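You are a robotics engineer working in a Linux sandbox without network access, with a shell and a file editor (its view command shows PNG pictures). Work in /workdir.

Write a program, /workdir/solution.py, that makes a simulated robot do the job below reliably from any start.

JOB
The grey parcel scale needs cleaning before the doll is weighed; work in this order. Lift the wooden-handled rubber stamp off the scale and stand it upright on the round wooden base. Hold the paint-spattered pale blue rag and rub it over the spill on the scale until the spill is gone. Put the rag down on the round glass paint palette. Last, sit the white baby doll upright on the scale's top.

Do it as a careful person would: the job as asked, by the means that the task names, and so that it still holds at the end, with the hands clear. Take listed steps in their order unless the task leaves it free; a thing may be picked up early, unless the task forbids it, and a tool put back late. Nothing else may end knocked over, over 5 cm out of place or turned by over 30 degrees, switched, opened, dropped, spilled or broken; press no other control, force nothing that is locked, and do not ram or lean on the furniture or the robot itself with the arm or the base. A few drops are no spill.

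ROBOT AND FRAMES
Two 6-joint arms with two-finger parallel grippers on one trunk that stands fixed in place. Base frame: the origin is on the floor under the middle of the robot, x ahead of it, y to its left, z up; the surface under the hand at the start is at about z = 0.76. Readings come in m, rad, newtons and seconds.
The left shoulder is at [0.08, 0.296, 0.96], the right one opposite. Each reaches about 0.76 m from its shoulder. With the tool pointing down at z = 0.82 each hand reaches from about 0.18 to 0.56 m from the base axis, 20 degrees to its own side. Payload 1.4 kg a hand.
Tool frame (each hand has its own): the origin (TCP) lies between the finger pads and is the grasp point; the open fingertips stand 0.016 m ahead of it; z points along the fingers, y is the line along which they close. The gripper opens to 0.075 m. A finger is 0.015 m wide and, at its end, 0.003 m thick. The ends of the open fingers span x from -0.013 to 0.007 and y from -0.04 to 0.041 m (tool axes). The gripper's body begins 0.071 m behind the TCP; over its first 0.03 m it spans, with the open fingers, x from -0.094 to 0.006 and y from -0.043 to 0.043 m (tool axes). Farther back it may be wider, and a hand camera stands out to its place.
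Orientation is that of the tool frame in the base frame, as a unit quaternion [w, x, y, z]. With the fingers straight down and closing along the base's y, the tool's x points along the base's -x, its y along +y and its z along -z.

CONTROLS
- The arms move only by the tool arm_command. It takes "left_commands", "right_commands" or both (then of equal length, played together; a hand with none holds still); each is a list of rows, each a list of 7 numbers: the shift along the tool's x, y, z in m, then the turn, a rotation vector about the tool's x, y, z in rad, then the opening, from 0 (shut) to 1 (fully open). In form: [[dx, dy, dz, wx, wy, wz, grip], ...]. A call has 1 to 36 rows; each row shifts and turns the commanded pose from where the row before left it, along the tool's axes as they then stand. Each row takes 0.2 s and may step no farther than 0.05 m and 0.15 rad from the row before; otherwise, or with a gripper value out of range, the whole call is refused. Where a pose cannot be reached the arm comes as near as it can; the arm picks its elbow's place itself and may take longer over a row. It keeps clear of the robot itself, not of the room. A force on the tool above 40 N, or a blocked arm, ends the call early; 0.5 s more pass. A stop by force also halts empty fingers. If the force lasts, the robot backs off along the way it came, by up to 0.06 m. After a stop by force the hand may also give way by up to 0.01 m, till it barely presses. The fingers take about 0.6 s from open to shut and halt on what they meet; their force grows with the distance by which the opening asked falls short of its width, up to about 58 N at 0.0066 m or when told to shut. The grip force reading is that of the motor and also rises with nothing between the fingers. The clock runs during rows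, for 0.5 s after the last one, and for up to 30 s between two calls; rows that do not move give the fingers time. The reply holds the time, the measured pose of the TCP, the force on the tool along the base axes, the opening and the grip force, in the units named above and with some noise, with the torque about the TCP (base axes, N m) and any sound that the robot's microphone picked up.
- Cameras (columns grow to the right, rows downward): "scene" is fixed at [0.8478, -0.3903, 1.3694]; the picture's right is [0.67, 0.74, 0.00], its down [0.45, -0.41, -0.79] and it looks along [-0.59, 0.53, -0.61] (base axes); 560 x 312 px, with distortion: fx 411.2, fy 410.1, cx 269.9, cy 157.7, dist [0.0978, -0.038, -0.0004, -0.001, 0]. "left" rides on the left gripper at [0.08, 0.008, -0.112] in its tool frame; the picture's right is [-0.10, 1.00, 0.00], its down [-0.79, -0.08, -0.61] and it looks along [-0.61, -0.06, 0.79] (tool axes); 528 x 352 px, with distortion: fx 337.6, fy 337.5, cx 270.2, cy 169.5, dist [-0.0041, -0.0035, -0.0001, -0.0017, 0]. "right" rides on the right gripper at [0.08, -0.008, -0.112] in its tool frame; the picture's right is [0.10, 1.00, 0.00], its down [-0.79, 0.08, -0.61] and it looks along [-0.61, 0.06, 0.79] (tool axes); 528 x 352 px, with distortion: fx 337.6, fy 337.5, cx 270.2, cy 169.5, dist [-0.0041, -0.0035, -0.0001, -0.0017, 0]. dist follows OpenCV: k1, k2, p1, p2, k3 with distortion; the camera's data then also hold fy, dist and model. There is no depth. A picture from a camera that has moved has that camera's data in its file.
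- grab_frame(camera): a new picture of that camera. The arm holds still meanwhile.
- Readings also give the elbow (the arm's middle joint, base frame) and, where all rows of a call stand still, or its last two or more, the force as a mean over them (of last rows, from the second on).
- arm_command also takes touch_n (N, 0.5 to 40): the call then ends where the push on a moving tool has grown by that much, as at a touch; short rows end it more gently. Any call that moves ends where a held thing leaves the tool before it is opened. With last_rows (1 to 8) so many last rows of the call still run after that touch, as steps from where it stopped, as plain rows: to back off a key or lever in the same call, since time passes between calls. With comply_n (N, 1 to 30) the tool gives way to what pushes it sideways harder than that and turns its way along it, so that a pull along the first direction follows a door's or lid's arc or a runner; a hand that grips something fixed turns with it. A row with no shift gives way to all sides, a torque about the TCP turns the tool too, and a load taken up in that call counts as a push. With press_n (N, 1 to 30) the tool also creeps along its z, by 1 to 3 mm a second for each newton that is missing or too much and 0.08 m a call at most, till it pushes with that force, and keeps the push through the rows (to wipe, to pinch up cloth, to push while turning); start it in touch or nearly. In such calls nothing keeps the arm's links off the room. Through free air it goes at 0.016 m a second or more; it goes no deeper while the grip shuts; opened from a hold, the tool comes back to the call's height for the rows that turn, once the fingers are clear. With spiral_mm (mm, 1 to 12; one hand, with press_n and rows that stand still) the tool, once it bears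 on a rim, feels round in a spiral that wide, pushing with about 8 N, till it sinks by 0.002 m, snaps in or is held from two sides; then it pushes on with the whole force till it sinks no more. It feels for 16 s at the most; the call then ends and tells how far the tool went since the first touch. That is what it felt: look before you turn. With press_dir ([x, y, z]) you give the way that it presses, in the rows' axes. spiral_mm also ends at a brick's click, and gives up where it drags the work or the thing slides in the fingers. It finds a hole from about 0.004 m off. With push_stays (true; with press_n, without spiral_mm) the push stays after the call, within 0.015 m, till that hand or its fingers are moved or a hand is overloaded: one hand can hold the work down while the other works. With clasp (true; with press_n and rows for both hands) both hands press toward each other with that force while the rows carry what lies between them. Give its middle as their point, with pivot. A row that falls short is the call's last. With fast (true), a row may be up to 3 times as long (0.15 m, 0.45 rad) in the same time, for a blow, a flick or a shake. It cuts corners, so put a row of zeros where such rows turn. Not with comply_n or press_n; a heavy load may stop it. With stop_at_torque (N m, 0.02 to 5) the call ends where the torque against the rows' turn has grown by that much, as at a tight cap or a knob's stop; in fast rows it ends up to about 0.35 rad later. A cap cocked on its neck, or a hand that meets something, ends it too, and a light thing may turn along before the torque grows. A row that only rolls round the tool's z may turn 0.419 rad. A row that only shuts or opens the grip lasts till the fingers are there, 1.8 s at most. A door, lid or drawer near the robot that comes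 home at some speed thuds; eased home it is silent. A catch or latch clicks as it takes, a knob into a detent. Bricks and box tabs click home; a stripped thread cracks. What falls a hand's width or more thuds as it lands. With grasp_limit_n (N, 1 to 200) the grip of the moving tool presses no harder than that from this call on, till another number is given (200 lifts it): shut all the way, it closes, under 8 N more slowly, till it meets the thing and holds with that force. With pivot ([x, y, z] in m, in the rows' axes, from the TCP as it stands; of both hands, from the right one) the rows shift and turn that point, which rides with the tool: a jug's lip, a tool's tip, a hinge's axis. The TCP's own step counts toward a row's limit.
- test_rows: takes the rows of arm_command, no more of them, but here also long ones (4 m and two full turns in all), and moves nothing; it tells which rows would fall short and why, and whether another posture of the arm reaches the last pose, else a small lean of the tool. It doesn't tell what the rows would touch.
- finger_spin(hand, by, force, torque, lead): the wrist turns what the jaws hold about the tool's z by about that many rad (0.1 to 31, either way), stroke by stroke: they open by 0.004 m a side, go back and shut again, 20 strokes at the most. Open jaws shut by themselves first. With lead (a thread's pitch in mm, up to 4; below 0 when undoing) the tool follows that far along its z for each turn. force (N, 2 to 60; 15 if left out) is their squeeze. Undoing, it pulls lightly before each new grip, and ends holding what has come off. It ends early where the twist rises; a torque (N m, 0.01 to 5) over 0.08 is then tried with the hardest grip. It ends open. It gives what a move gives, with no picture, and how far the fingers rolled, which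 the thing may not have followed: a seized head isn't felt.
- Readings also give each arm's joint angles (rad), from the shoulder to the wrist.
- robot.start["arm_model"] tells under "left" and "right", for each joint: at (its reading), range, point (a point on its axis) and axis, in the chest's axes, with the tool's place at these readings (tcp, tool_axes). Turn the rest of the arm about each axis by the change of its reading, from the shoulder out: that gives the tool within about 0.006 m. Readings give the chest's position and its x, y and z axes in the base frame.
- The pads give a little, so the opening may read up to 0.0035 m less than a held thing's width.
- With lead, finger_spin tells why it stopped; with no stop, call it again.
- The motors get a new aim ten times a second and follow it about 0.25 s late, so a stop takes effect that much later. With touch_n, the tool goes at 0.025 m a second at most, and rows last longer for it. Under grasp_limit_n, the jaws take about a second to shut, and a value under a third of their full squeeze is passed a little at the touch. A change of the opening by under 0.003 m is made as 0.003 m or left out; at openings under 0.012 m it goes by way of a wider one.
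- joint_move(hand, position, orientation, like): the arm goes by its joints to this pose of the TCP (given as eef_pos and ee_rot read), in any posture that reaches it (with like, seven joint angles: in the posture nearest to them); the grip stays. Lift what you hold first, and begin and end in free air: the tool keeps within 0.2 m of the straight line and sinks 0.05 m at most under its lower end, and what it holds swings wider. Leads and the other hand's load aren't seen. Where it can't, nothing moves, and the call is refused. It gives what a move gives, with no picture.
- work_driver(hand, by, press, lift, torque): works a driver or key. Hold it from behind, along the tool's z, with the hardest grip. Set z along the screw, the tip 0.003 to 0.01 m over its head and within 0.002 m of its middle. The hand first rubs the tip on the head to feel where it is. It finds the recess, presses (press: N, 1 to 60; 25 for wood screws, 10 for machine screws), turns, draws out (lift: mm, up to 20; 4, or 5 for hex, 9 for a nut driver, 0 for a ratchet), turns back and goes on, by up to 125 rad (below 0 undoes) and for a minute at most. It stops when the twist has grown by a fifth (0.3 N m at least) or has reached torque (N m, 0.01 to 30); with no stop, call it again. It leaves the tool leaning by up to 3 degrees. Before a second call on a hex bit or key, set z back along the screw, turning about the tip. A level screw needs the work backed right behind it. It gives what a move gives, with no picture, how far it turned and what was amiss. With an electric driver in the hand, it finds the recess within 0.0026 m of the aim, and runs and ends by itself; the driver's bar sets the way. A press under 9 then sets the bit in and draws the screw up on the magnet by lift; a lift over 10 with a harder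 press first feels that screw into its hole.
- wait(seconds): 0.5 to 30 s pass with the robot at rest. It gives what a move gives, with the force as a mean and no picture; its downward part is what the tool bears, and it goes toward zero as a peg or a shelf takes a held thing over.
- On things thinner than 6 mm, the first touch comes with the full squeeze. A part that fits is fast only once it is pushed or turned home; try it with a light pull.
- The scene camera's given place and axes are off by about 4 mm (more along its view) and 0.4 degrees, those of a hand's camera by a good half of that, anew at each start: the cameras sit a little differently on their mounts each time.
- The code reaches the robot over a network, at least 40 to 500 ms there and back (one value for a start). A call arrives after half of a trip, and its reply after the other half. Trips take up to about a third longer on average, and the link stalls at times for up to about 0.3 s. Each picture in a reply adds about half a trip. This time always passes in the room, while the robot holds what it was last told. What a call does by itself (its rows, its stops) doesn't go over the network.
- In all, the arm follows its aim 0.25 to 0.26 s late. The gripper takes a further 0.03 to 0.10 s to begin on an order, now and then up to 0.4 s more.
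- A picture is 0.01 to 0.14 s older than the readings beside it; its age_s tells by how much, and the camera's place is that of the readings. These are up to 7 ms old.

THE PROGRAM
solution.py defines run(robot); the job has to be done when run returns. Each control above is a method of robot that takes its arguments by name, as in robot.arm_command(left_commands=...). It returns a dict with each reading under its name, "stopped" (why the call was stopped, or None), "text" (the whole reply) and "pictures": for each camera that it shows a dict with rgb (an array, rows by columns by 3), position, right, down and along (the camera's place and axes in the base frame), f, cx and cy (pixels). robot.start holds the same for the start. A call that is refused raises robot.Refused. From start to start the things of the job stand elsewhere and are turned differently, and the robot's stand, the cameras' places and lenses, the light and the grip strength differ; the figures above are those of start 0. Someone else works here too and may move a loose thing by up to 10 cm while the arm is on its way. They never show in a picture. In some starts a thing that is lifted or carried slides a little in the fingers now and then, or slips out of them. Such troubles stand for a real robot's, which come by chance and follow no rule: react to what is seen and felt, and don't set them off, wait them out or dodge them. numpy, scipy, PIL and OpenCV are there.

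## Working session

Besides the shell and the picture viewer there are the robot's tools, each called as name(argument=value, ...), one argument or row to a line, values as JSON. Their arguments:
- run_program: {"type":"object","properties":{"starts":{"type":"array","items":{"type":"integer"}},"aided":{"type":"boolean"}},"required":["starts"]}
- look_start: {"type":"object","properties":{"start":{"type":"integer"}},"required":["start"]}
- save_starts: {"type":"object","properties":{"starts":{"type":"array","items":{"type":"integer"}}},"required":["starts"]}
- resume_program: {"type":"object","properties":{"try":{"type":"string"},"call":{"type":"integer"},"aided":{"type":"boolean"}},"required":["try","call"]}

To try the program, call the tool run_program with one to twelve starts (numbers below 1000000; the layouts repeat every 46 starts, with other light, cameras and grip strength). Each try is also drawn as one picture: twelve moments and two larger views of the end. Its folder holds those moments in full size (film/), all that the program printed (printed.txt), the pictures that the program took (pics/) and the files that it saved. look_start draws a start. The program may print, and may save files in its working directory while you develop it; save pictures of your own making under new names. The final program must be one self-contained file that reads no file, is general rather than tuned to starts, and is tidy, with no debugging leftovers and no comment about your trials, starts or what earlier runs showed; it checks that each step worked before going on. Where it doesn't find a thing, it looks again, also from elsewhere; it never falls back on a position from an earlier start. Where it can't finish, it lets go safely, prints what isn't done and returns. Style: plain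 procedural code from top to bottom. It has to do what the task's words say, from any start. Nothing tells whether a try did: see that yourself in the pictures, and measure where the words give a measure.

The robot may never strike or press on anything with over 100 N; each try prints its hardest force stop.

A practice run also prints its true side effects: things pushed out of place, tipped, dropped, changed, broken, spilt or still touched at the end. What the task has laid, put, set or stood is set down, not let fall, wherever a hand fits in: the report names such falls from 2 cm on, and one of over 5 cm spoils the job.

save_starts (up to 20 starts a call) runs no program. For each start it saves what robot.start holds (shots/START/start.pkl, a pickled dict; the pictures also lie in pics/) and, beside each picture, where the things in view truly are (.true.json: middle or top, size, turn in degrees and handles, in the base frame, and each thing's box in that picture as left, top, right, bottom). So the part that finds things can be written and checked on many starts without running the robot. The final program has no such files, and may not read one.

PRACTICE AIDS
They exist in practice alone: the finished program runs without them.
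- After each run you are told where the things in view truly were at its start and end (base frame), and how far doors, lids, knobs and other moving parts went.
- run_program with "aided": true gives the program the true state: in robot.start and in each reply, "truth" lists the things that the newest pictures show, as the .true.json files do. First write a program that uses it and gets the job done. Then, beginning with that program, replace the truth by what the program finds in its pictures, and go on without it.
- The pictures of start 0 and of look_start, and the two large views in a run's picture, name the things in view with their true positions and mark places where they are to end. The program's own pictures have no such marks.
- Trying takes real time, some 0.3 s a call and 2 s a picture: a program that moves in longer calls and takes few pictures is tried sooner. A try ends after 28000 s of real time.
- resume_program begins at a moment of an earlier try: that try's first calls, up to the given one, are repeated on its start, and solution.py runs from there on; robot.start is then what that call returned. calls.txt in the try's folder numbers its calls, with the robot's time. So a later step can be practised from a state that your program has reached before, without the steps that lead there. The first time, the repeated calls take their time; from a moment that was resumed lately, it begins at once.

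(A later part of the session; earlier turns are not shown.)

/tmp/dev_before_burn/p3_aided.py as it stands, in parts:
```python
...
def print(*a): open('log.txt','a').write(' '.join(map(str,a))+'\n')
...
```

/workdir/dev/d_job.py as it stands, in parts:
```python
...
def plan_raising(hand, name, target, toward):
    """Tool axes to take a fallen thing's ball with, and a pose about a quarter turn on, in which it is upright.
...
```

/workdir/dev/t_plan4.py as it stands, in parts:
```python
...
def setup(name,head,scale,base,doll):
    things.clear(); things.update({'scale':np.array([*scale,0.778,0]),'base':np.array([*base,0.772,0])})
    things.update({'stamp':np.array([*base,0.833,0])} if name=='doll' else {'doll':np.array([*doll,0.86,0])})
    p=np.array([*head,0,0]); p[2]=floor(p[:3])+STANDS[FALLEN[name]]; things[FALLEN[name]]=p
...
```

```bash
cd /workdir/dev; cat c_vision.py
```

```text
# ---------------------------------------------------------------- pictures

def project(view, points):
    local = (points - view["eye"]) @ view["axes"]
    return local[..., :2] / np.maximum(local[..., 2:], 0.02) * view["focal"] + view["centre"]


def sample(image, pixels):
    """Image values at these pixels; zero outside the picture."""
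    rows = pixels.reshape(-1, pixels.shape[-2], 2).astype(np.float32)
    values = [cv2.remap(image, rows[first:first + 30000], None, cv2.INTER_LINEAR)
              for first in range(0, len(rows), 30000)]
    return np.concatenate(values).reshape(pixels.shape[:-1] + image.shape[2:])


def grid(middle, half, step):
    """Points of a level square round `middle`; x grows with the first index, y with the second."""
    offsets = np.arange(-round(half / step), round(half / step) + 1) * step
    return np.asarray(middle)[:3] + np.stack(np.meshgrid(offsets, offsets, [0.0], indexing="ij"), -1)[:, :, 0]


def tilted(view, tilt):
    """The view with its camera tipped about the TCP, by angles about the picture's level axes."""
    right = at_height(view["axes"][:, 0], 0.0)
    spin = turn((tilt[0] * right + tilt[1] * np.cross(UP, right)) / np.linalg.norm(right))
    return {**view, "axes": spin @ view["axes"], "eye": view["tcp"] + spin @ (view["eye"] - view["tcp"]),
            "tipped": spin @ view["tipped"]}


def hide(view, points):
    """Mark what lies behind the hull of these points as not in sight."""
    hull = cv2.convexHull(np.clip(project(view, points), -3000, 3000).astype(np.int32))
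    cv2.fillConvexPoly(view["clear"], hull, 0.0)
    cv2.polylines(view["clear"], [hull], True, 0.0, 16)


def hide_gripper(view, hand):
    point, axes = pose(hand)
    gap = now[hand + "_opening"] / 2
    finger = np.array([(0.007, 0, 0.014), (0.007, 0.003, 0.014), (0.007, 0.007, -0.012), (0.007, 0.025, -0.05),
                       (0.007, 0.025, -0.07), (-0.012, 0, 0.012), (-0.08, 0, -0.07), (0.007, 0, -0.07)])
    for side in (-1, 1):
        hide(view, point + (finger + (0, gap, 0)) * (1, side, 1) @ axes.T)
    body = np.array([(x, y, -0.068) for x in (-0.094, 0.007) for y in (-0.08, 0.08)])
    hide(view, point + body @ axes.T)
    if hand in held:
        hide(view, point + load_points(held[hand]))


def burnt_out(picture):
    return np.mean(picture["rgb"].min(2) >= 250)


def grab(camera):
    """A picture, or the least burnt out of several: the exposure differs from one to the next."""
    pictures = []
    while len(pictures) < 7 and all(burnt_out(picture) > 0.015 for picture in pictures):
        pictures.append(robot.grab_frame(camera=camera)["pictures"][camera])
    return min(pictures, key=burnt_out)


def look(camera):
    """Take a picture.  Its colours become (light, warmth, green) in logs, the table's being zero."""
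    picture = grab(camera)
    focal = np.array([picture["f"], picture.get("fy", picture["f"])])
    centre = np.array([picture["cx"], picture["cy"]])
    lens = np.array([[focal[0], 0, centre[0]], [0, focal[1], centre[1]], [0, 0, 1]])
    distortion = np.array(picture.get("dist", [0.0] * 5))
    rgb = cv2.undistort(picture["rgb"].astype(np.float32), lens, distortion)
    inside = cv2.undistort(np.ones(rgb.shape[:2], np.float32), lens, distortion) > 0.99
    left, _, right = np.linalg.svd(np.array([picture["right"], picture["down"], picture["along"]]).T)
    view = {"axes": left @ right, "eye": np.array(picture["position"]), "focal": focal, "centre": centre,
            "clear": inside.astype(np.float32), "tcp": np.array(picture["position"]), "tipped": np.eye(3),
            "hand": None}
    if camera in HANDS:
        (read_point, read_axes), (point, axes) = read_pose(camera), pose(camera)
        spin = axes @ read_axes.T
        view.update(axes=spin @ view["axes"], eye=point + spin @ (view["eye"] - read_point), tcp=point, hand=camera)
        hide_gripper(view, camera)
    logs = np.log(cv2.GaussianBlur(rgb, (0, 0), 0.8) + 3.0)
    colour = logs @ np.array([[1 / 3, 1, -0.5], [1 / 3, 0, 1], [1 / 3, -1, -0.5]], np.float32)
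    tints.setdefault(camera, []).append(table_colour(colour[view["clear"] > 0]))
    view["colour"] = colour - np.float32([tints[camera][-1][0], *np.median(tints[camera], axis=0)[1:]])
    return view


def table_colour(colours):
    """The commonest colour among the lighter ones."""
    colours = colours[::7]
    middle = np.median(colours[colours[:, 0] > np.median(colours[:, 0])], axis=0)
    for _ in range(5):
        weights = np.exp(-0.5 * (((colours - middle) / (0.25, 0.06, 0.06)) ** 2).sum(1)) + 1e-12
        middle = np.average(colours, axis=0, weights=weights)
    return middle


def slopes(colour, blur):
    smooth = cv2.GaussianBlur(colour, (0, 0), blur)
    return cv2.Sobel(smooth, -1, 1, 0) * (blur / 8), cv2.Sobel(smooth, -1, 0, 1) * (blur / 8)


def edges(colour, clear, blur):
    """Edge field: its length is near 1 on a clear edge, its angle twice that of the edge's normal."""
    across, down = slopes(colour, blur)
    around = np.ones((2 * round(1.2 * blur) + 1,) * 2)
    steepest = cv2.dilate((across ** 2 + down ** 2).sum(2), around)
    weight = (cv2.erode(clear, around) > 0.9) / (steepest + FAINT_EDGE ** 2)
    field = np.dstack([(across ** 2 - down ** 2).sum(2), 2 * (across * down).sum(2)]) * weight[..., None]
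    return (field - 0.7 * cv2.GaussianBlur(field, (0, 0), 4 * blur)).astype(np.float32)


def doubled(directions):
    """Unit vectors at twice the angle of these."""
    a, b = directions[..., 0], directions[..., 1]
    return np.stack([a * a - b * b, 2 * a * b], -1) / (a * a + b * b + 1e-12)[..., None]


def likeness(name, colour):
    """How well colours suit a thing, from 0 to 1."""
    light, warmth, green = np.moveaxis(colour, -1, 0)
    if kind(name) == "doll":
        return ramp(abs(warmth + 0.07), 0.13, 0.06) * ramp(abs(green), 0.08, 0.04) * ramp(light, -2.0, -1.4)
    if name == "base":
        return ramp(warmth, 0.08, 0.18) * ramp(abs(green - 0.06), 0.2, 0.12) * ramp(light, -1.4, -0.9)
    wood = ramp(warmth, 0.2, 0.4) * ramp(abs(green - 0.07), 0.35, 0.2) * ramp(light, -3.2, -2.6)
    if kind(name) == "stamp":
        return wood
    if name == "scale":
        return np.maximum(wood, ramp(warmth, -0.01, -0.05) * ramp(light, -1.1, -0.7))
    return np.maximum(ramp(warmth, -0.03, -0.09) * ramp(light, -1.1, -0.7), ramp(abs(green), 0.15, 0.3))


# ---------------------------------------------------------------- finding things in a picture

def rounded_outline(half_x, half_y, corner, step, middle=(0.0, 0.0)):
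    """Points round a level rectangle with round corners, and their outward normals."""
    points, normals = [], []
    for quarter, (depth, width) in enumerate([(half_x, half_y), (half_y, half_x)] * 2):
        spin, inner = turn([0, 0, quarter * np.pi / 2]), np.array([depth - corner, width - corner, 0])
        sides, bends = round(2 * inner[1] / step), round(corner * np.pi / 2 / step)
        for k in range(sides):
            points.append(spin @ (depth, inner[1] * ((2 * k + 1) / sides - 1), 0))
            normals.append(spin[:, 0])
        for k in range(bends):
            normal = heading((k + 0.5) / bends * np.pi / 2)
            points.append(spin @ (inner + corner * normal))
            normals.append(spin @ normal)
    return np.stack([np.array(points) + (*middle, 0), np.array(normals)])


OUTLINES = {
    "scale": np.hstack([rounded_outline(*SCALE_HALF, 0.018, 0.008),
                        rounded_outline(0.012, 0.030, 0.0, 0.006, DISPLAY),
                        rounded_outline(0.009, 0.009, 0.009, 0.005, BUTTON)]),
    "base": rounded_outline(*[RADII["base"]] * 3, 0.006),
    "palette": rounded_outline(*[RADII["palette"]] * 3, 0.008),
    "rag": rounded_outline(*[RADII["rag"]] * 2, 0.0, 0.008),
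}


def ball_outline(name, middles, eye):
    """Points round the visible rim of knobs or heads, their outward normals, and which are free of the neck."""
    rays = middles - eye
    distance = np.linalg.norm(rays, axis=-1, keepdims=True)
    first = np.cross(rays, UP) + (1e-6, 0, 0)
    first /= np.linalg.norm(first, axis=-1, keepdims=True)
    angles = np.linspace(0, 2 * np.pi, 40, endpoint=False)[:, None]
    normals = np.cos(angles) * first[..., None, :] + np.sin(angles) * np.cross(rays / distance, first)[..., None, :]
    radius = BALLS[name] / np.sqrt(np.maximum(1 - (BALLS[name] / distance) ** 2, 0.1))
    return middles[..., None, :] + normals * radius[..., None], normals, normals[..., 2] > -NECKS.get(name, 1.0)


def outline(name, place, eye):
    if name in BALLS:
        return ball_outline(name, place[:3], eye)
    points, normals = OUTLINES[name] @ turn([0, 0, place[3]]).T
    if name == "base" and eye is not None:      # on the near side, the outline is that of its foot
        points = points - np.outer(1 + normals @ at_height(eye - place[:3], 0) / flat(eye - place[:3]), 0.006 * UP)
    return points + place[:3], normals, np.ones(len(points), bool)


def peaks(scores, count, apart):
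    """Indices of the highest scores that are some cells apart."""
    scores, found = scores.copy(), []
    for _ in range(count):
        row, column = np.unravel_index(scores.argmax(), scores.shape)
        found.append((row, column))
        cv2.circle(scores, (int(column), int(row)), apart, -1.0, -1)
    return found


@functools.cache
def template(name, yaw):
    """A flat thing from above, in cells: two layers for its outline and one for its colour."""
    points, normals, _ = outline(name, np.array([0, 0, 0, yaw]), None)
    margin = int(flat(OUTLINES[name][0]).max() / CELL) + 6
    layers = np.zeros((2 * margin + 1, 2 * margin + 1, 3), np.float32)
    cells = np.round(points[:, 1::-1] / CELL).astype(np.int32) + margin
    layers[cells[:, 1], cells[:, 0], :2] = doubled(normals[:, 1::-1]) / len(points)
    inside = cv2.fillConvexPoly(np.zeros(layers.shape[:2]), cv2.convexHull(cells), 1.0)
    around = cv2.dilate(inside, cv2.getStructuringElement(cv2.MORPH_ELLIPSE, (11, 11))) - inside
    layers[..., 2] = 0.6 * inside / inside.sum() - 0.3 * around / around.sum()
    return layers


def flat_guesses(view, name, middle, half):
    """Scores and places (x, y, z, yaw) where a top view looks most like a flat thing."""
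    margin = len(template(name, 0.0)) // 2
    cells = grid(at_height(middle, TOPS[name]), half + margin * CELL, CELL)
    pixels = project(view, cells)
    colour, clear = sample(cv2.blur(view["colour"], (3, 3)), pixels), sample(view["clear"], pixels)
    layers = np.dstack([1.5 * cv2.GaussianBlur(edges(colour, clear, 0.8), (0, 0), 0.9),
                        (likeness(name, colour) - 0.5) * clear]).astype(np.float32)
    yaws = np.arange(0, SYMMETRY.get(name, 0.01), 0.08)
    scores = np.array([cv2.matchTemplate(layers, template(name, yaw), cv2.TM_CCORR) for yaw in yaws])
    if name == "scale":                         # its display more likely faces the robot
        scores += 0.02 * np.cos(yaws)[:, None, None] - 0.02
    best, turns, cells = scores.max(0), scores.argmax(0), cells[margin:-margin, margin:-margin]
    return [(best[at], np.append(cells[at], yaws[turns[at]])) for at in peaks(best, 3, margin // 2)]


def ball_guesses(view, name, middle, half):
    """Scores and places where the picture looks most like a knob or a head."""
    level = grid(at_height(middle, STANDS[name]), half, BALLS[name] / 7)
    level += floor(level)[..., None] * UP
    filled = likeness(name, view["colour"]) * view["clear"]
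    guesses = []
    for lift in (-0.008, 0.0, 0.008) if view["hand"] else (0.0,):
        cells = level + lift * UP
        middles = project(view, cells)
        likely = sample(cv2.blur(filled, (15, 15)), middles) > 0.25
        if not likely.any():
            continue
        points, _, free = ball_outline(name, cells[likely], view["eye"])
        pixels = project(view, points)
        outward = pixels - middles[likely][:, None]
        field = edges(view["colour"], view["clear"], max(1.0, np.percentile(flat(outward), 75) / 14))
        evidence = (sample(field, pixels) * doubled(outward)).sum(-1)
        scores = np.zeros(likely.shape)
        scores[likely] = (evidence * free).sum(-1) / free.sum(-1) * sample(filled, pixels - 0.3 * outward).mean(-1)
        guesses += [(scores[at], np.append(cells[at], 0.0)) for at in peaks(scores, 3, 7)]
    return guesses


def rim(view, name, place):
    """A thing's outline in the picture: pixels, their normals, and which of them count."""
    points, normals, free = outline(name, place, view["eye"])
    along = np.cross(normals, points - view["eye"] if name in BALLS else UP)
    pixels = project(view, points)
    tangents = project(view, points + 1e-3 * along) - pixels
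    return pixels, tangents[:, ::-1] * (1, -1) / (flat(tangents)[:, None] + 1e-12), free


def leeway(view, name, place):
    """How many pixels a first guess of the outline may be off."""
    return 0.25 * BALLS.get(name, 0.028) * view["focal"][0] / np.linalg.norm(place[:3] - view["eye"])


def fit_outline(view, name, place, tilt=(0.0, 0.0), loose=0.002):
    """Pull a thing's outline onto the picture's edges, while the camera may tip by about `loose`.

    Returns the thing's place and the camera's tilt."""
    state = np.array([*place, *tilt])
    usual = np.array([place[2], place[3], 0, 0])
    spread = np.array([0.005 + 0.2 * loose if view["hand"] else 0.001, 1.0, loose, loose])
    smooth = cv2.GaussianBlur(view["colour"], (0, 0), 0.8)
    span, steps = leeway(view, name, place), np.linspace(-1, 1, 41)
    for reach in (span, 0.6 * span, 0.35 * span, 0.25 * span):
        pixels, normals, free = rim(tilted(view, state[4:]), name, state[:4])
        lines = pixels[:, None] + max(reach, 2.0) * steps[:, None] * normals[:, None]
        change = sample(smooth, lines + normals[:, None]) - sample(smooth, lines - normals[:, None])
        pull = np.linalg.norm(change, axis=-1) * (1 - 0.5 * steps ** 2)
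        targets = lines[np.arange(len(lines)), pull.argmax(1)]
        weights = ramp(pull.max(1), 0.0, 0.06) * free * (sample(view["clear"], lines).min(1) > 0.9)
        weights *= np.sqrt(TRUST[kind(name)] / len(weights))

        def misses(state):
            pixels = rim(tilted(view, state[4:]), name, state[:4])[0]
            off = ((pixels - targets) * normals).sum(1) / (0.4 + 0.08 * span)
            return np.append(weights * off / (1 + off ** 2) ** 0.25, (state[2:] - usual) / spread)

        state = least_squares(misses, state, x_scale=0.01, max_nfev=8).x
    return state[:4], state[4:]


def rating(view, name, place):
    """From 0 to 1: how well the outline lies on edges and encloses the thing's colours."""
    pixels, normals, free = rim(view, name, place)
    seen = free & (sample(view["clear"], pixels) > 0.9)
    if seen.sum() < 0.25 * free.sum():
        return 0.0
    blur = max(1.0, leeway(view, name, place) / 5)
    sharp = (sample(edges(view["colour"], view["clear"], blur), pixels) * doubled(normals)).sum(-1)
    lines = pixels + np.multiply.outer((-0.7 * blur, 0, 0.7 * blur), normals)
    across, down = (sample(slope, lines) for slope in slopes(view["colour"], blur))
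    square = ((across * normals[:, :1] + down * normals[:, 1:]) ** 2).sum(-1)
    askew = ((across * normals[:, 1:] - down * normals[:, :1]) ** 2).sum(-1)
    aligned = (square / (square + 4 * askew + 0.36 * FAINT_EDGE ** 2)).max(0)
    middle = project(view, place[:3])
    within = middle + np.multiply.outer((0.3, 0.6, 0.85), pixels - middle)
    clear = sample(view["clear"], within)
    filling = (likeness(name, sample(view["colour"], within)) * clear).sum() / (clear.sum() + 1)
    return (0.83 * (aligned - 0.4) + 0.8 * sharp)[seen].sum() / (seen.sum() + 0.05 * free.sum()) * ramp(filling, 0, 0.7)


def misplaced(name, place):
    """Whether a thing at this place would be out of reach, or lie on a flat one that is surer to be told."""
    if all(flat(place[:3] - pivot[hand]) > FARTHEST for hand in HANDS):
        return True
    order = list(RADII)
    return name in RADII and any(flat(place - things[other]) < 0.75 * (RADII[name] + RADII[other])
                                 for other in order[:order.index(name)] if other in things)


def rightly_marked(view, name, place):
    """Whether a rag at this place shows red paint, unlike other pale squares, and a head none, unlike the palette."""
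    if name == "rag":
        pixels = project(view, place[:3] + grid(np.zeros(3), RADII["rag"] - 0.01, CELL) @ turn([0, 0, place[3]]).T)
    elif kind(name) == "doll":
        middle = project(view, place[:3])
        pixels = middle + np.multiply.outer(np.linspace(0.15, 0.85, 6), rim(view, name, place)[0] - middle)
    else:
        return True
    green = sample(view["colour"], pixels)[sample(view["clear"], pixels) > 0.9, 2]
    if not len(green):
        return False
    if name == "rag":
        return np.mean(green < -0.15) > 0.008
    return np.mean(abs(green) > 0.08) < 0.08 and np.median(green) < 0.009


def bare_glass(cells, colour):
    """Which cells of a top view show the palette itself."""
    if "palette" not in things:
        return np.zeros(cells.shape[:-1], bool)
    return (flat(cells - things["palette"][:3]) < RADII["palette"] + 0.012) & (colour[..., 1] < -0.05)


def locate_heap(view, middle):
    """The place of the crumpled rag close to `middle`, a patch full of folds with a few red spatters; or None."""
    cells = grid(at_height(middle, TABLE + 0.025), 0.15, CELL)
    pixels = project(view, cells)
    colour = sample(cv2.blur(view["colour"], (3, 3)), pixels)
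    clear = (cv2.erode(sample(view["clear"], pixels), np.ones((5, 5))) > 0.9).astype(np.float32)
    across, down = slopes(colour, 0.8)
    glass = cv2.morphologyEx(bare_glass(cells, colour).astype(np.uint8), cv2.MORPH_CLOSE, np.ones((7, 7)))
    folds = ramp(np.sqrt((across ** 2 + down ** 2).sum(2)), 0.003, 0.008) * clear * (1 - 0.6 * glass)
    red = ramp(cv2.blur((colour[..., 2] < -0.15) * clear, (35, 35)), 0, 0.004)
    scores = cv2.GaussianBlur(folds, (0, 0), 9) / np.maximum(cv2.GaussianBlur(clear, (0, 0), 9), 0.6)
    scores = scores * (0.7 + 0.3 * red) - 0.3 * (flat(cells - middle[:3]) / 0.1) ** 2
    best = peaks(scores, 1, 1)[0]
    return np.append(at_height(cells[best], TOPS["rag"]), 0.0) if scores[best] > 0.55 else None


def locate(view, name, middle, half=0.13, expected=True, needed=GOOD):
    """A thing's place as a picture shows it round `middle`, where it may be `expected`; or None.

    A camera that isn't calibrated yet may be tipped by several degrees; the view is put right."""
    unsure = view["hand"] is not None and view["hand"] not in bias
    leaning = held.get(view["hand"]) in BALLS
    loose = 0.08 if unsure else 0.06 if leaning else 0.01 if view["hand"] and name == "scale" else 0.002
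    guess = ball_guesses if name in BALLS else flat_guesses
    guesses = [(score, place, (pitch, 0.0)) for pitch in (np.radians([-6, -3, 0, 3, 6]) if unsure else [0.0])
               for score, place in guess(tilted(view, (pitch, 0.0)), name, middle, half) if not misplaced(name, place)]
    if expected and name in BALLS:
        guesses += [(score, place, (0.0, 0.0)) for score, place in guess(view, name, middle, 0.012)[::3]]
    guesses.sort(key=lambda g: -g[0] - 0.15 * expected * ramp(flat(g[1][:2] - middle[:2]), 0.04, 0.02))
    best, result = needed[name], None
    for score, place, tilt in guesses[:5]:
        place, tilt = fit_outline(view, name, place, tilt, loose)
        merit = (rating(tilted(view, tilt), name, place) + 0.5 * score
                 + 0.2 * expected * ramp(flat(place[:2] - middle[:2]), 0.04, 0.02))
        if merit > best and rightly_marked(tilted(view, tilt), name, place):
            best, result = merit, (place, tilt)
    if result is None:
        return None
    view.update(tilted(view, result[1]))
    return result[0]


def spot(view, name, middle=None, half=0.13, beyond=0.0, needed=GOOD):
    """Look for a thing round `middle` or else round its last place; note where it is, if `beyond` that place."""
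    place = locate(view, name, things[name] if middle is None else middle, half, middle is None, needed)
    if place is not None and (not beyond or flat(place - things[name]) > beyond):
        things[name] = place
    return place is not None


def body_signs(view, name, points):
    """How much the picture looks like a thing's body at these points, by colour and shading, and which it shows."""
    across, down = slopes(view["colour"], 1.5)
    shading = cv2.blur(ramp(np.sqrt((across ** 2 + down ** 2).sum(2)), 0.004, 0.015), (9, 9))
    pixels = project(view, points)
    clear = sample(view["clear"], pixels)
    return np.array([sample(likeness(name, view["colour"]) * shading, pixels) * clear, clear])


def stains(view):
    """Points of the scale's top, in its own axes, that this picture shows stained."""
    cells = grid(PAN, 0.078, 0.0015)
    pixels = project(view, on_scale(cells))
    colour = sample(cv2.GaussianBlur(view["colour"], (0, 0), 1.0), pixels)
    seen = (sample(view["clear"], pixels) > 0.9) & (abs(cells[..., 1]) < 0.074)
    if not seen.any():
        return cells[seen]
    clean = np.percentile(colour[seen], 35, axis=0)
    over = colour - clean
    return cells[seen & (over[..., 1] > 0.07 + 0.3 * ramp(over[..., 0], 0.1, 0.4))]
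```

```bash
cd /workdir/dev; cat z_log.py; echo ------; cat f_res2.py; echo -----; cat f_top.py; echo ----; cat t_plan4.py; echo ----; cat v_clean.py; echo; cat ed.py; ls /workdir; ls /workdir/runs | tail -30
```

```text
import pickle, time, traceback
SHOTS=[]; LAST={}; DEPTH=[0]
def log(*a): open('log.txt','a').write(f"{now.get('clock',0):6.1f} "+' '*DEPTH[0]+' '.join(map(str,a))+'\n')
TN=dict(scale='parcel scale',base='display base',palette='glass lid palette',rag='paint rag',stamp='rubber stamp',doll='doll head'); TN['fallen doll']='doll head'; TN['fallen stamp']='rubber stamp'
def _true(name):
    t=LAST.get((TN[name],False))
    return None if t is None else np.array(t['handles'][0] if name in BALLS else t['centre'])
def _track(r):
    for t in r.get('truth') or []:
        k=(t['name'],'top' in t)
        if k in LAST and not k[1] and t['name'] in('rubber stamp','display base','paint rag','glass lid palette','baby doll','parcel scale','moss bag'):
            o,c=np.array(LAST[k]['centre']),np.array(t['centre'])
            if np.linalg.norm(o-c)>0.004 and not any(h in t['name'] for h in held.values()): log('MOVED',t['name'],o,'->',c,t.get('yaw'),t.get('tilt'))
        LAST[k]=t
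def _fmt(a):
    if isinstance(a,np.ndarray): return str(a.round(3).tolist()) if a.size<=4 else f'<{a.shape}>'
    if isinstance(a,dict): return 'view'
    if isinstance(a,(float,np.floating)): return f'{a:.3f}'
    if isinstance(a,(tuple,list)): return '('+','.join(map(_fmt,a))+')' if len(a)<4 else '[..]'
    return str(a)
STACK=[]
def _wrap(fn):
    f=globals()[fn]
    def g(*a,**k):
        log('>',fn,*map(_fmt,a)); DEPTH[0]+=1; STACK.append(fn)
        try: r=f(*a,**k)
        finally: DEPTH[0]-=1; STACK.pop()
        extra=''
        if a and isinstance(a[0],str) and a[0] in HANDS: h=a[0]; extra=f"tcp {_fmt(pose(h)[0])} op {now[h+'_opening']} {now[h+'_finger_force']} Fz {now[h+'_wrist_force'][2]}"
        if fn=='calibrate' and r: extra=f"bias {np.degrees(Rotation.from_matrix(bias[h][0]).as_rotvec()).round(1)} {_fmt(bias[h][1])}"
        if fn in('carry_over','set_down','grasp'): extra+=' '+' '.join(f"{n}:{LAST[n,False]['centre']} tilt {LAST[n,False].get('tilt')}" for n in('rubber stamp','baby doll') if (n,False) in LAST)
        log('<',fn,_fmt(r),extra); return r
    globals()[fn]=g
for _f in WRAP:
    if _f in globals(): _wrap(_f)
_play=play
def play(hand,rows,**o):
    was=held.get(hand); ok=_play(hand,rows,**o)
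    if not ok: log('STOP',hand,was,held.get(hand),STOPS[-1:],_fmt(pose(hand)[0]),now[hand+'_opening'])
    return ok
_look=look
def look(c):
    v=_look(c); v['index']=len(SHOTS)-1; return v
_grab=grab
def grab(c):
    n=len(SHOTS); p=_grab(c); k=len(SHOTS)-n
    SHOTS[n:]=[s for s in SHOTS[n:] if s['pic'] is p]
    if k>1: log('BRACKET',c,k,round(burnt_out(p),3))
    return p
_locate=locate; _rating=rating; RATES=[]
def rating(v,n,p):
    r=_rating(v,n,p); RATES.append((round(float(r),2),p)); return r
def locate(v,name,middle,*a,**k):
    RATES.clear(); t0=time.time(); p=_locate(v,name,middle,*a,**k); T=_true(name); ok=p is not None; last=things.get(name)
    mine=[r for r,q in RATES if ok and q is p]; other=[r for r,q in RATES if not ok or flat(q-p)>0.02]
    log('spot' if ok else 'MISS',name,f"#{v['index']}",v['hand'] or 'scene',_fmt(p) if ok else '','r',mine or [0],'other',max(other,default=None),'shift',None if last is None or not ok else (1e3*(p-last)[:3]).round().astype(int),'err',None if T is None or not ok else (1e3*(p[:3]-T)).round().astype(int),f'{time.time()-t0:.1f}s')
    return p
STOPS=[]
class Spy:
    def __init__(s,r): s.r=r; s.start=r.start; s.Refused=r.Refused
    def __getattr__(s,k): return getattr(s.r,k)
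    def arm_command(s,**k):
        r=s.r.arm_command(**k); _track(r)
        if r['stopped']: STOPS.append(r['stopped'])
        snd=[l for l in r['text'].split('\n') if 'sound' in l.lower() or 'heard' in l.lower()]
        if snd: log('SOUND',snd)
        return r
    def grab_frame(s,camera):
        r=s.r.grab_frame(camera=camera); _track(r)
        SHOTS.append(dict(cam=camera,tag='/'.join(STACK[-2:]),pic=r['pictures'][camera],truth=list(LAST.values()),r={k:v for k,v in now.items() if k not in('pictures','truth','arm_model')},bias=dict(bias),held=dict(held),things=dict(things),crumpled=set(crumpled),tints={k:list(v) for k,v in tints.items()}))
        return r
_run=run
def run(r):
    SHOTS.clear(); LAST.clear(); _track(r.start)
    try: _run(Spy(r))
    except Exception: log(traceback.format_exc()); raise
    finally: log('END'); pickle.dump(SHOTS,open('shots.pkl','wb'))
------

def job(r):
    global robot
    robot=r; now.update(r.start)
    for hand in HANDS:
        grip[hand]=1.0; pivot[hand]=np.array([0.06,0.3 if hand=='left' else -0.3,0.96])
    for hand in HANDS: park(hand)
    view=look('scene')
    for name in ('scale','base','palette'): spot(view,name,np.array([0.42,0.05,TABLE]),0.42)
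    overview.update(things); calibrate('left'); park('left'); calibrate('right'); find('base','right')
    things['stamp']=things['base']+(0,0,0.061,0); things['doll']=np.array([0.23,-0.187,0.86,0])
    log('SEATED',put_upright('doll','scale',0.035)); clear_hand('right'); clear_hand('left')
_run=job
-----

TN[FALLEN]='doll head'
def topple(hand,rng):
    name,target='doll','scale'
    for k in range(4):
        if not (find(target,hand) and find(name,hand)): return False
        lean,axes=plan_carry(hand,name,target)
        if axes is None or not grasp(hand,name,axes): let_go(hand); continue
        p=pose(hand)[0]; height=0.905
        move(hand,[max(p[0],0.255),p[1],height],step=0.012,within=0.005)
        goal=at_height(seat(target),height); start=pose(hand)
        for _ in range(20):
            mid=start[0]+rng.uniform(0.1,0.9)*(goal-start[0]); ax=turn(0.75*heading(rng.uniform(0,6.28)))@attitude(bearing(hand,mid),lean)
            if feasible(hand,[(mid,ax),(mid-0.07*ax[:,2],ax)]) and ax[2,2]<-0.45: break
        move(hand,mid,ax); held.pop(hand); set_grip(hand,1.0); now.update(robot.wait(seconds=1.5)); p=pose(hand)[0]; let_go(hand)
        move(hand,at_height(p,0.975),attitude(bearing(hand,p),0.3))
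        things[name]=np.append(at_height(p,things[name][2]),0); look_at(hand,p); look('scene')
        b=LAST['baby doll',False]; ball=np.array(LAST['doll head',False]['centre']); ax=np.array(b['centre'])-ball
        log('DROP',k,_fmt(p),'ball',_fmt(ball),'tilt',b.get('tilt'),'toward',round(np.arctan2(ax[1],ax[0]),2))
        if b.get('tilt')>30: return True
def job(r):
    global robot
    robot=r; now.update(r.start); rng=np.random.default_rng(int(abs(r.start['pictures']['scene']['position'][0])*1e4))
    for hand in HANDS:
        grip[hand]=1.0; pivot[hand]=at_height(robot.start["arm_model"][hand]["point"][0], now["chest position"][2])
    prepare(); stand_on('right','stamp','base',0.025); topple('right',rng); log('SEATED',seat_doll()); clear_hand('right'); clear_hand('left')
    look('scene'); b=LAST['baby doll',False]; log('FINAL',b['centre'],b.get('tilt'),seat('scale').round(3))
_run=job
----
import os; os.environ['OMP_NUM_THREADS']='1'
import kin2, multiprocessing as mp, glob, sys, json
src=open('clean.py').read()
if 'notip' in sys.argv: src=src.replace('(0.0, 0.28, -0.28)','(0.0,)')
exec(src)
pivot.update(left=np.array([0.06,0.3,0.96]),right=np.array([0.06,-0.3,0.96]))
now.update(left_opening=0.075,right_opening=0.075)
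def feasible(hand,poses): return all(kin2.cik(p-pivot[hand],R)[1]>0.02 for p,R in poses)
LAY=[]
for d in sorted(glob.glob('/workdir/shots/*')):
    try: t=json.load(open(glob.glob(d+'/**/*scene*.true.json',recursive=True)[0]))
    except Exception: continue
    t=t if isinstance(t,list) else t.get('things',t)
    g=lambda n:next((np.array(x['centre'][:2]) for x in t if x['name']==n and 'top' not in x),None)
    r=[g('baby doll'),g('parcel scale'),g('display base')]
    if all(x is not None for x in r): LAY.append(r)
def setup(name,head,scale,base,doll):
    things.clear(); things.update({'scale':np.array([*scale,0.778,0]),'base':np.array([*base,0.772,0])})
    things.update({'stamp':np.array([*base,0.833,0])} if name=='doll' else {'doll':np.array([*doll,0.86,0])})
    p=np.array([*head,0,0]); p[2]=floor(p[:3])+STANDS[FALLEN[name]]; things[FALLEN[name]]=p
def job(a):
    name,k=a; rng=np.random.default_rng(k); doll,scale,base=LAY[rng.integers(len(LAY))]
    t=max(0,rng.uniform(-0.3,1)); toward=rng.uniform(-np.pi,np.pi)
    if name=='doll':
        start=np.array([max(doll[0],0.255),doll[1]]) if t else doll
        head=start+t*(scale+(0.018,0)-start)-rng.uniform(0.09,0.14)*heading(toward)[:2]
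        if head[0]<0.188 or flat(head-base)<0.06: return None
    else:
        start=scale+(0.06,0); head=start+t*(base-start)-rng.uniform(0.06,0.09)*heading(toward)[:2]
        if flat(head-doll)<0.07: return None
    setup(name,head,scale,base,doll)
    return [plan_raising(h,name,'scale' if name=='doll' else 'base',toward) is not None for h in ('right','left')],head,toward,base,scale,doll
if __name__=='__main__':
    setup('doll',(0.213,-0.314),(0.28,0.07),(0.445,-0.134),None); print([plan_raising(h,'doll','scale',np.pi/2) is not None for h in ('right','left')])
    for name in ('doll','stamp'):
        with mp.Pool(2) as P: res=[r for r in P.map(job,[(name,k) for k in range(400)]) if r]
        R=np.array([r[0] for r in res]); print(name,len(R),'right',R[:,0].mean().round(2),'left',R[:,1].mean().round(2),'either',R.any(1).mean().round(3))
        if 'notip' not in sys.argv:
            for r in [r for r in res if not any(r[0])][:25]: print(r[1].round(3),round(np.degrees(r[2])),'base',r[3],'scale',r[4],'doll',r[5])
----
import sys,glob,json,re,cv2,numpy as np
def crop(f,p,half,size=210):
    c=json.load(open(f[:-4]+'.json')); im=cv2.imread(f); d=np.array(p)-c['position']; z=d@c['along']
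    u,v=c['cx']+c['f']*(d@c['right'])/z,c['cy']+c['f']*(d@c['down'])/z; s=size/(2*half*c['f']/z)
    out=cv2.warpAffine(im,np.array([[s,0,size/2-s*u],[0,s,size/2-s*v]]),(size,size))
    return np.clip(out*max(1,190/np.percentile(out,95)),0,255).astype(np.uint8)
tiles=[]
for d in sorted(glob.glob(f'/workdir/runs/{sys.argv[1]}_*')):
    P=sorted(glob.glob(d+'/pics/*.png')); L=[i for i,f in enumerate(P) if f.endswith('left.png')][-1]
    R=[f for f in P[L:] if f.endswith('right.png')]
    def ahead(f,k,z):
        c=json.load(open(f[:-4]+'.json')); r=np.array(c['along'])-k*np.array(c['down']); return c['position']+r*(z-c['position'][2])/r[2]
    row=[crop(R[0],ahead(R[0],0.2,0.778),0.14),crop(P[L],ahead(P[L],0.2,0.778),0.15),crop(R[-1],ahead(R[-1],0.15,0.8),0.16)]
    cv2.putText(row[0],d.split('start')[-1],(3,16),0,0.55,(0,255,255),2); tiles.append(np.hstack(row))
if len(tiles)%2: tiles.append(tiles[0]*0)
cv2.imwrite('m2.png',np.vstack([np.hstack(tiles[i:i+2]) for i in range(0,len(tiles),2)]))

def sub(f,a,b):
    s=open(f).read(); assert s.count(a)==1,(f,a,s.count(a)); open(f,'w').write(s.replace(a,b))
def between(f,a,b,new):
    s=open(f).read(); i=s.index(a); j=s.index(b,i) if b else len(s); open(f,'w').write(s[:i]+new+s[j:])
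A,B,C,D,Z='a_head.py','b_motion.py','c_vision.py','d_job.py','z_log.py'
__pycache__
dev
dev_bak1
dev_bak2
dev_bak3
dev_bak4
dev_bak5
dev_bak6
dev_bak7
dev_bak8
dev_bak9
pics
runs
shots
solution.py
solution_clean_v1.py
solution_clean_v2.py
solution_clean_v3.py
solution_clean_v4.py
start0
056_start6021
056_start6028
056_start6033
056_start6040
057_start4069
057_start5001
057_start6010
057_start6028
057_start6033
057_start6040
058_start6010
058_start6033
058_start6040
059_start7000
059_start7004
059_start7008
059_start7012
059_start7016
059_start7020
059_start7024
059_start7028
059_start7032
059_start7036
059_start7040
059_start7044
060_start7020
061_start7020
062_start7020
063_start7020
064_start7020
```

```bash
cd /workdir/dev; python - <<'E'
import re
s=open('v_clean.py').read()
s=s.replace("    R=[f for f in P[L:] if f.endswith('right.png')]\n","    R=[f for f in P[L:] if f.endswith('right.png')]\n    if not R: print('skipped',d); continue\n")
open('v_clean.py','w').write(s)
E
python v_clean.py 059; tail -40 ../runs/064_start7020/log.txt
```

```text
skipped /workdir/runs/059_start7020
 273.7   MISS fallen doll #26 right  r [0] other 0.14 shift None err None 0.5s
 275.8   spot fallen doll #27 right [0.206, -0.32, 0.793, 0.0] r [0.74] other 0.26 shift None err [-7 -6  0] 0.5s
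 277.9   spot fallen doll #28 right [0.204, -0.318, 0.788, 0.0] r [0.8] other None shift [-2  2 -5] err [-9 -4 -5] 0.5s
 277.9  < find view 
 277.9  > body_heading right doll
 283.7  < body_heading 1.396 tcp [0.195, -0.36, 0.974] op 0.0748 0.1 Fz 1.3
 283.7  > plan_raising right doll scale 1.396
 283.7  < plan_raising None tcp [0.195, -0.36, 0.974] op 0.0748 0.1 Fz 1.3
 283.7 < raise_fallen False tcp [0.195, -0.36, 0.974] op 0.0748 0.1 Fz 1.3
 285.4 > raise_fallen left doll scale
 285.4  > find fallen doll left
 290.6   MISS fallen doll #33 left  r [0] other 0.4 shift None err None 0.6s
 292.2   spot fallen doll #34 left [0.212, -0.341, 0.793, -0.0] r [0.54] other 0.26 shift [  8 -23   5] err [ -1 -27   0] 0.6s
 292.2  < find view 
 292.2  > body_heading left doll
 297.6  < body_heading 1.571 tcp [0.109, -0.067, 0.975] op 0.075 0.1 Fz -0.7
 297.6  > plan_raising left doll scale 1.571
 297.6  < plan_raising None tcp [0.109, -0.067, 0.975] op 0.075 0.1 Fz -0.7
 297.6 < raise_fallen False tcp [0.109, -0.067, 0.975] op 0.075 0.1 Fz -0.7
 302.5 > raise_fallen right doll scale
 302.5  > find fallen doll right
 304.1   spot fallen doll #39 right [0.202, -0.317, 0.788, -0.0] r [0.78] other 0.25 shift [-10  25  -5] err [-11  -3  -5] 0.6s
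 304.1  < find view 
 304.1  > body_heading right doll
 310.2  < body_heading 1.396 tcp [0.197, -0.358, 0.974] op 0.0748 0.1 Fz 0.9
 310.2  > plan_raising right doll scale 1.396
 310.2  < plan_raising None tcp [0.197, -0.358, 0.974] op 0.0748 0.1 Fz 0.9
 310.2 < raise_fallen False tcp [0.197, -0.358, 0.974] op 0.0748 0.1 Fz 0.9
 312.0 > raise_fallen left doll scale
 312.0  > find fallen doll left
 317.2   MISS fallen doll #44 left  r [0] other 0.39 shift None err None 0.6s
 318.8   spot fallen doll #45 left [0.21, -0.333, 0.799, 0.0] r [0.52] other 0.21 shift [  8 -17  11] err [ -3 -19   6] 0.6s
 318.8  < find view 
 318.8  > body_heading left doll
 324.2  < body_heading 1.571 tcp [0.109, -0.067, 0.975] op 0.075 0.0 Fz -0.2
 324.2  > plan_raising left doll scale 1.571
 324.2  < plan_raising None tcp [0.109, -0.067, 0.975] op 0.075 0.0 Fz -0.2
 324.2 < raise_fallen False tcp [0.109, -0.067, 0.975] op 0.075 0.0 Fz -0.2
 324.2 SEATED False
 329.2 END
```

View /workdir/dev/m2.png

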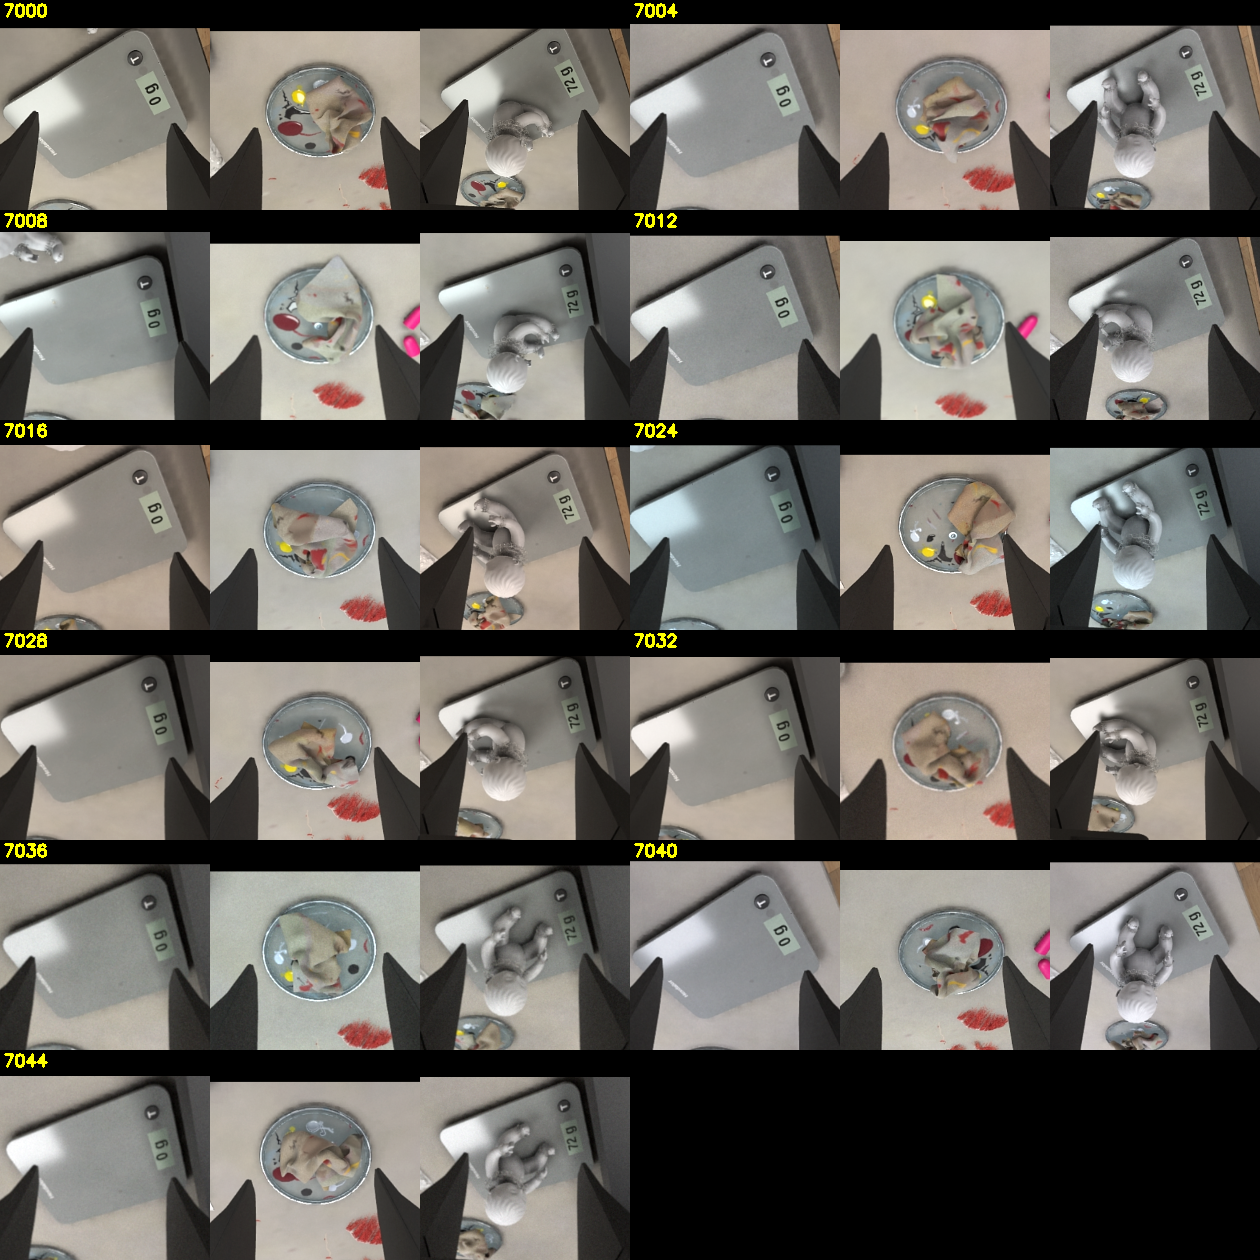

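```bash
cd /workdir/dev; cat > t_plan5.py <<'E'
import sys
src=open('t_plan4.py').read().split("if __name__")[0]
exec(src)
import time
for m in ((0.018,0.003),(0.008,0.0),(0.008,-0.002),(0.008,-0.005)):
    MARGINS=m
    out=[]
    for head,tw in (((0.204,-0.318),1.396),((0.202,-0.317),1.396),((0.21,-0.333),1.571),((0.213,-0.314),1.571),((0.208,-0.316),1.48)):
        setup('doll',head,(0.28,0.07),(0.445,-0.134),None); t=time.time()
        out.append(''.join(h[0] if plan_raising(h,'doll','scale',tw) is not None else '-' for h in ('right','left')))
    print(m,out,round(time.time()-t,1))
E
python t_plan5.py; grep -n "STOP\|plan_raising\|raise_fallen" ../runs/062_start7020/log.txt ../runs/063_start7020/log.txt | cut -c1-330
```

```text
(0.018, 0.003) ['--', '--', 'r-', 'r-', 'r-'] 0.0
(0.008, 0.0) ['r-', '--', 'r-', 'r-', 'r-'] 0.0
(0.008, -0.002) ['r-', 'r-', 'r-', 'r-', 'r-'] 0.0
(0.008, -0.005) ['r-', 'r-', 'r-', 'r-', 'r-'] 0.0
../runs/062_start7020/log.txt:41: 262.5 > raise_fallen right doll scale
../runs/062_start7020/log.txt:53: 284.4  > plan_raising right doll scale 1.396
../runs/062_start7020/log.txt:54: 284.4  < plan_raising (<(3, 3)>,[0.298, 0.065, 0.928],<(3, 3)>) tcp [0.196, -0.359, 0.975] op 0.0748 0.1 Fz 1.8
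../runs/062_start7020/log.txt:61: 301.1   STOP right None None ['stopped in row 2 (right hand): the force on the tool passed its limit at 43 N (the readings are from after the stop); the commanded pose is now the measured one'] [0.207, -0.306, 0.798] 0.0748
../runs/062_start7020/log.txt:63: 303.2 < raise_fallen False tcp [0.229, -0.318, 0.865] op 0.0748 0.1 Fz -1.1
../runs/062_start7020/log.txt:64: 307.7 > raise_fallen left doll scale
../runs/062_start7020/log.txt:70: 318.0  > plan_raising left doll scale 1.571
../runs/062_start7020/log.txt:71: 318.0  < plan_raising None tcp [0.114, -0.065, 0.974] op 0.075 0.3 Fz -1.1
../runs/062_start7020/log.txt:72: 318.0 < raise_fallen False tcp [0.114, -0.065, 0.974] op 0.075 0.3 Fz -1.1
../runs/062_start7020/log.txt:73: 322.7 > raise_fallen right doll scale
../runs/062_start7020/log.txt:79: 330.7  > plan_raising right doll scale 1.309
../runs/062_start7020/log.txt:80: 330.7  < plan_raising None tcp [0.205, -0.332, 0.975] op 0.0748 0.0 Fz -0.1
../runs/062_start7020/log.txt:81: 330.7 < raise_fallen False tcp [0.205, -0.332, 0.975] op 0.0748 0.0 Fz -0.1
../runs/062_start7020/log.txt:82: 332.9 > raise_fallen left doll scale
../runs/062_start7020/log.txt:88: 343.2  > plan_raising left doll scale 1.484
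../runs/062_start7020/log.txt:89: 343.2  < plan_raising None tcp [0.11, -0.055, 0.974] op 0.075 0.1 Fz 2.7
../runs/062_start7020/log.txt:90: 343.2 < raise_fallen False tcp [0.11, -0.055, 0.974] op 0.075 0.1 Fz 2.7
../runs/063_start7020/log.txt:41: 262.9 > raise_fallen right doll scale
../runs/063_start7020/log.txt:53: 284.8  > plan_raising right doll scale 1.396
../runs/063_start7020/log.txt:54: 284.8  < plan_raising (<(3, 3)>,[0.297, 0.065, 0.928],<(3, 3)>) tcp [0.194, -0.361, 0.975] op 0.0748 0.0 Fz 0.8
../runs/063_start7020/log.txt:71: 325.2 < raise_fallen True tcp [0.306, -0.11, 0.973] op 0.0748 0.1 Fz 0.7
../runs/063_start7020/log.txt:170: 442.2 > raise_fallen left doll scale
../runs/063_start7020/log.txt:185: 472.8  > plan_raising left doll scale 1.309
../runs/063_start7020/log.txt:186: 472.8  < plan_raising (<(3, 3)>,[0.297, 0.064, 0.928],<(3, 3)>) tcp [0.143, 0.013, 0.977] op 0.075 0.1 Fz 1.1
../runs/063_start7020/log.txt:203: 514.9 < raise_fallen True tcp [0.282, 0.13, 0.979] op 0.0748 0.1 Fz -1.6
```

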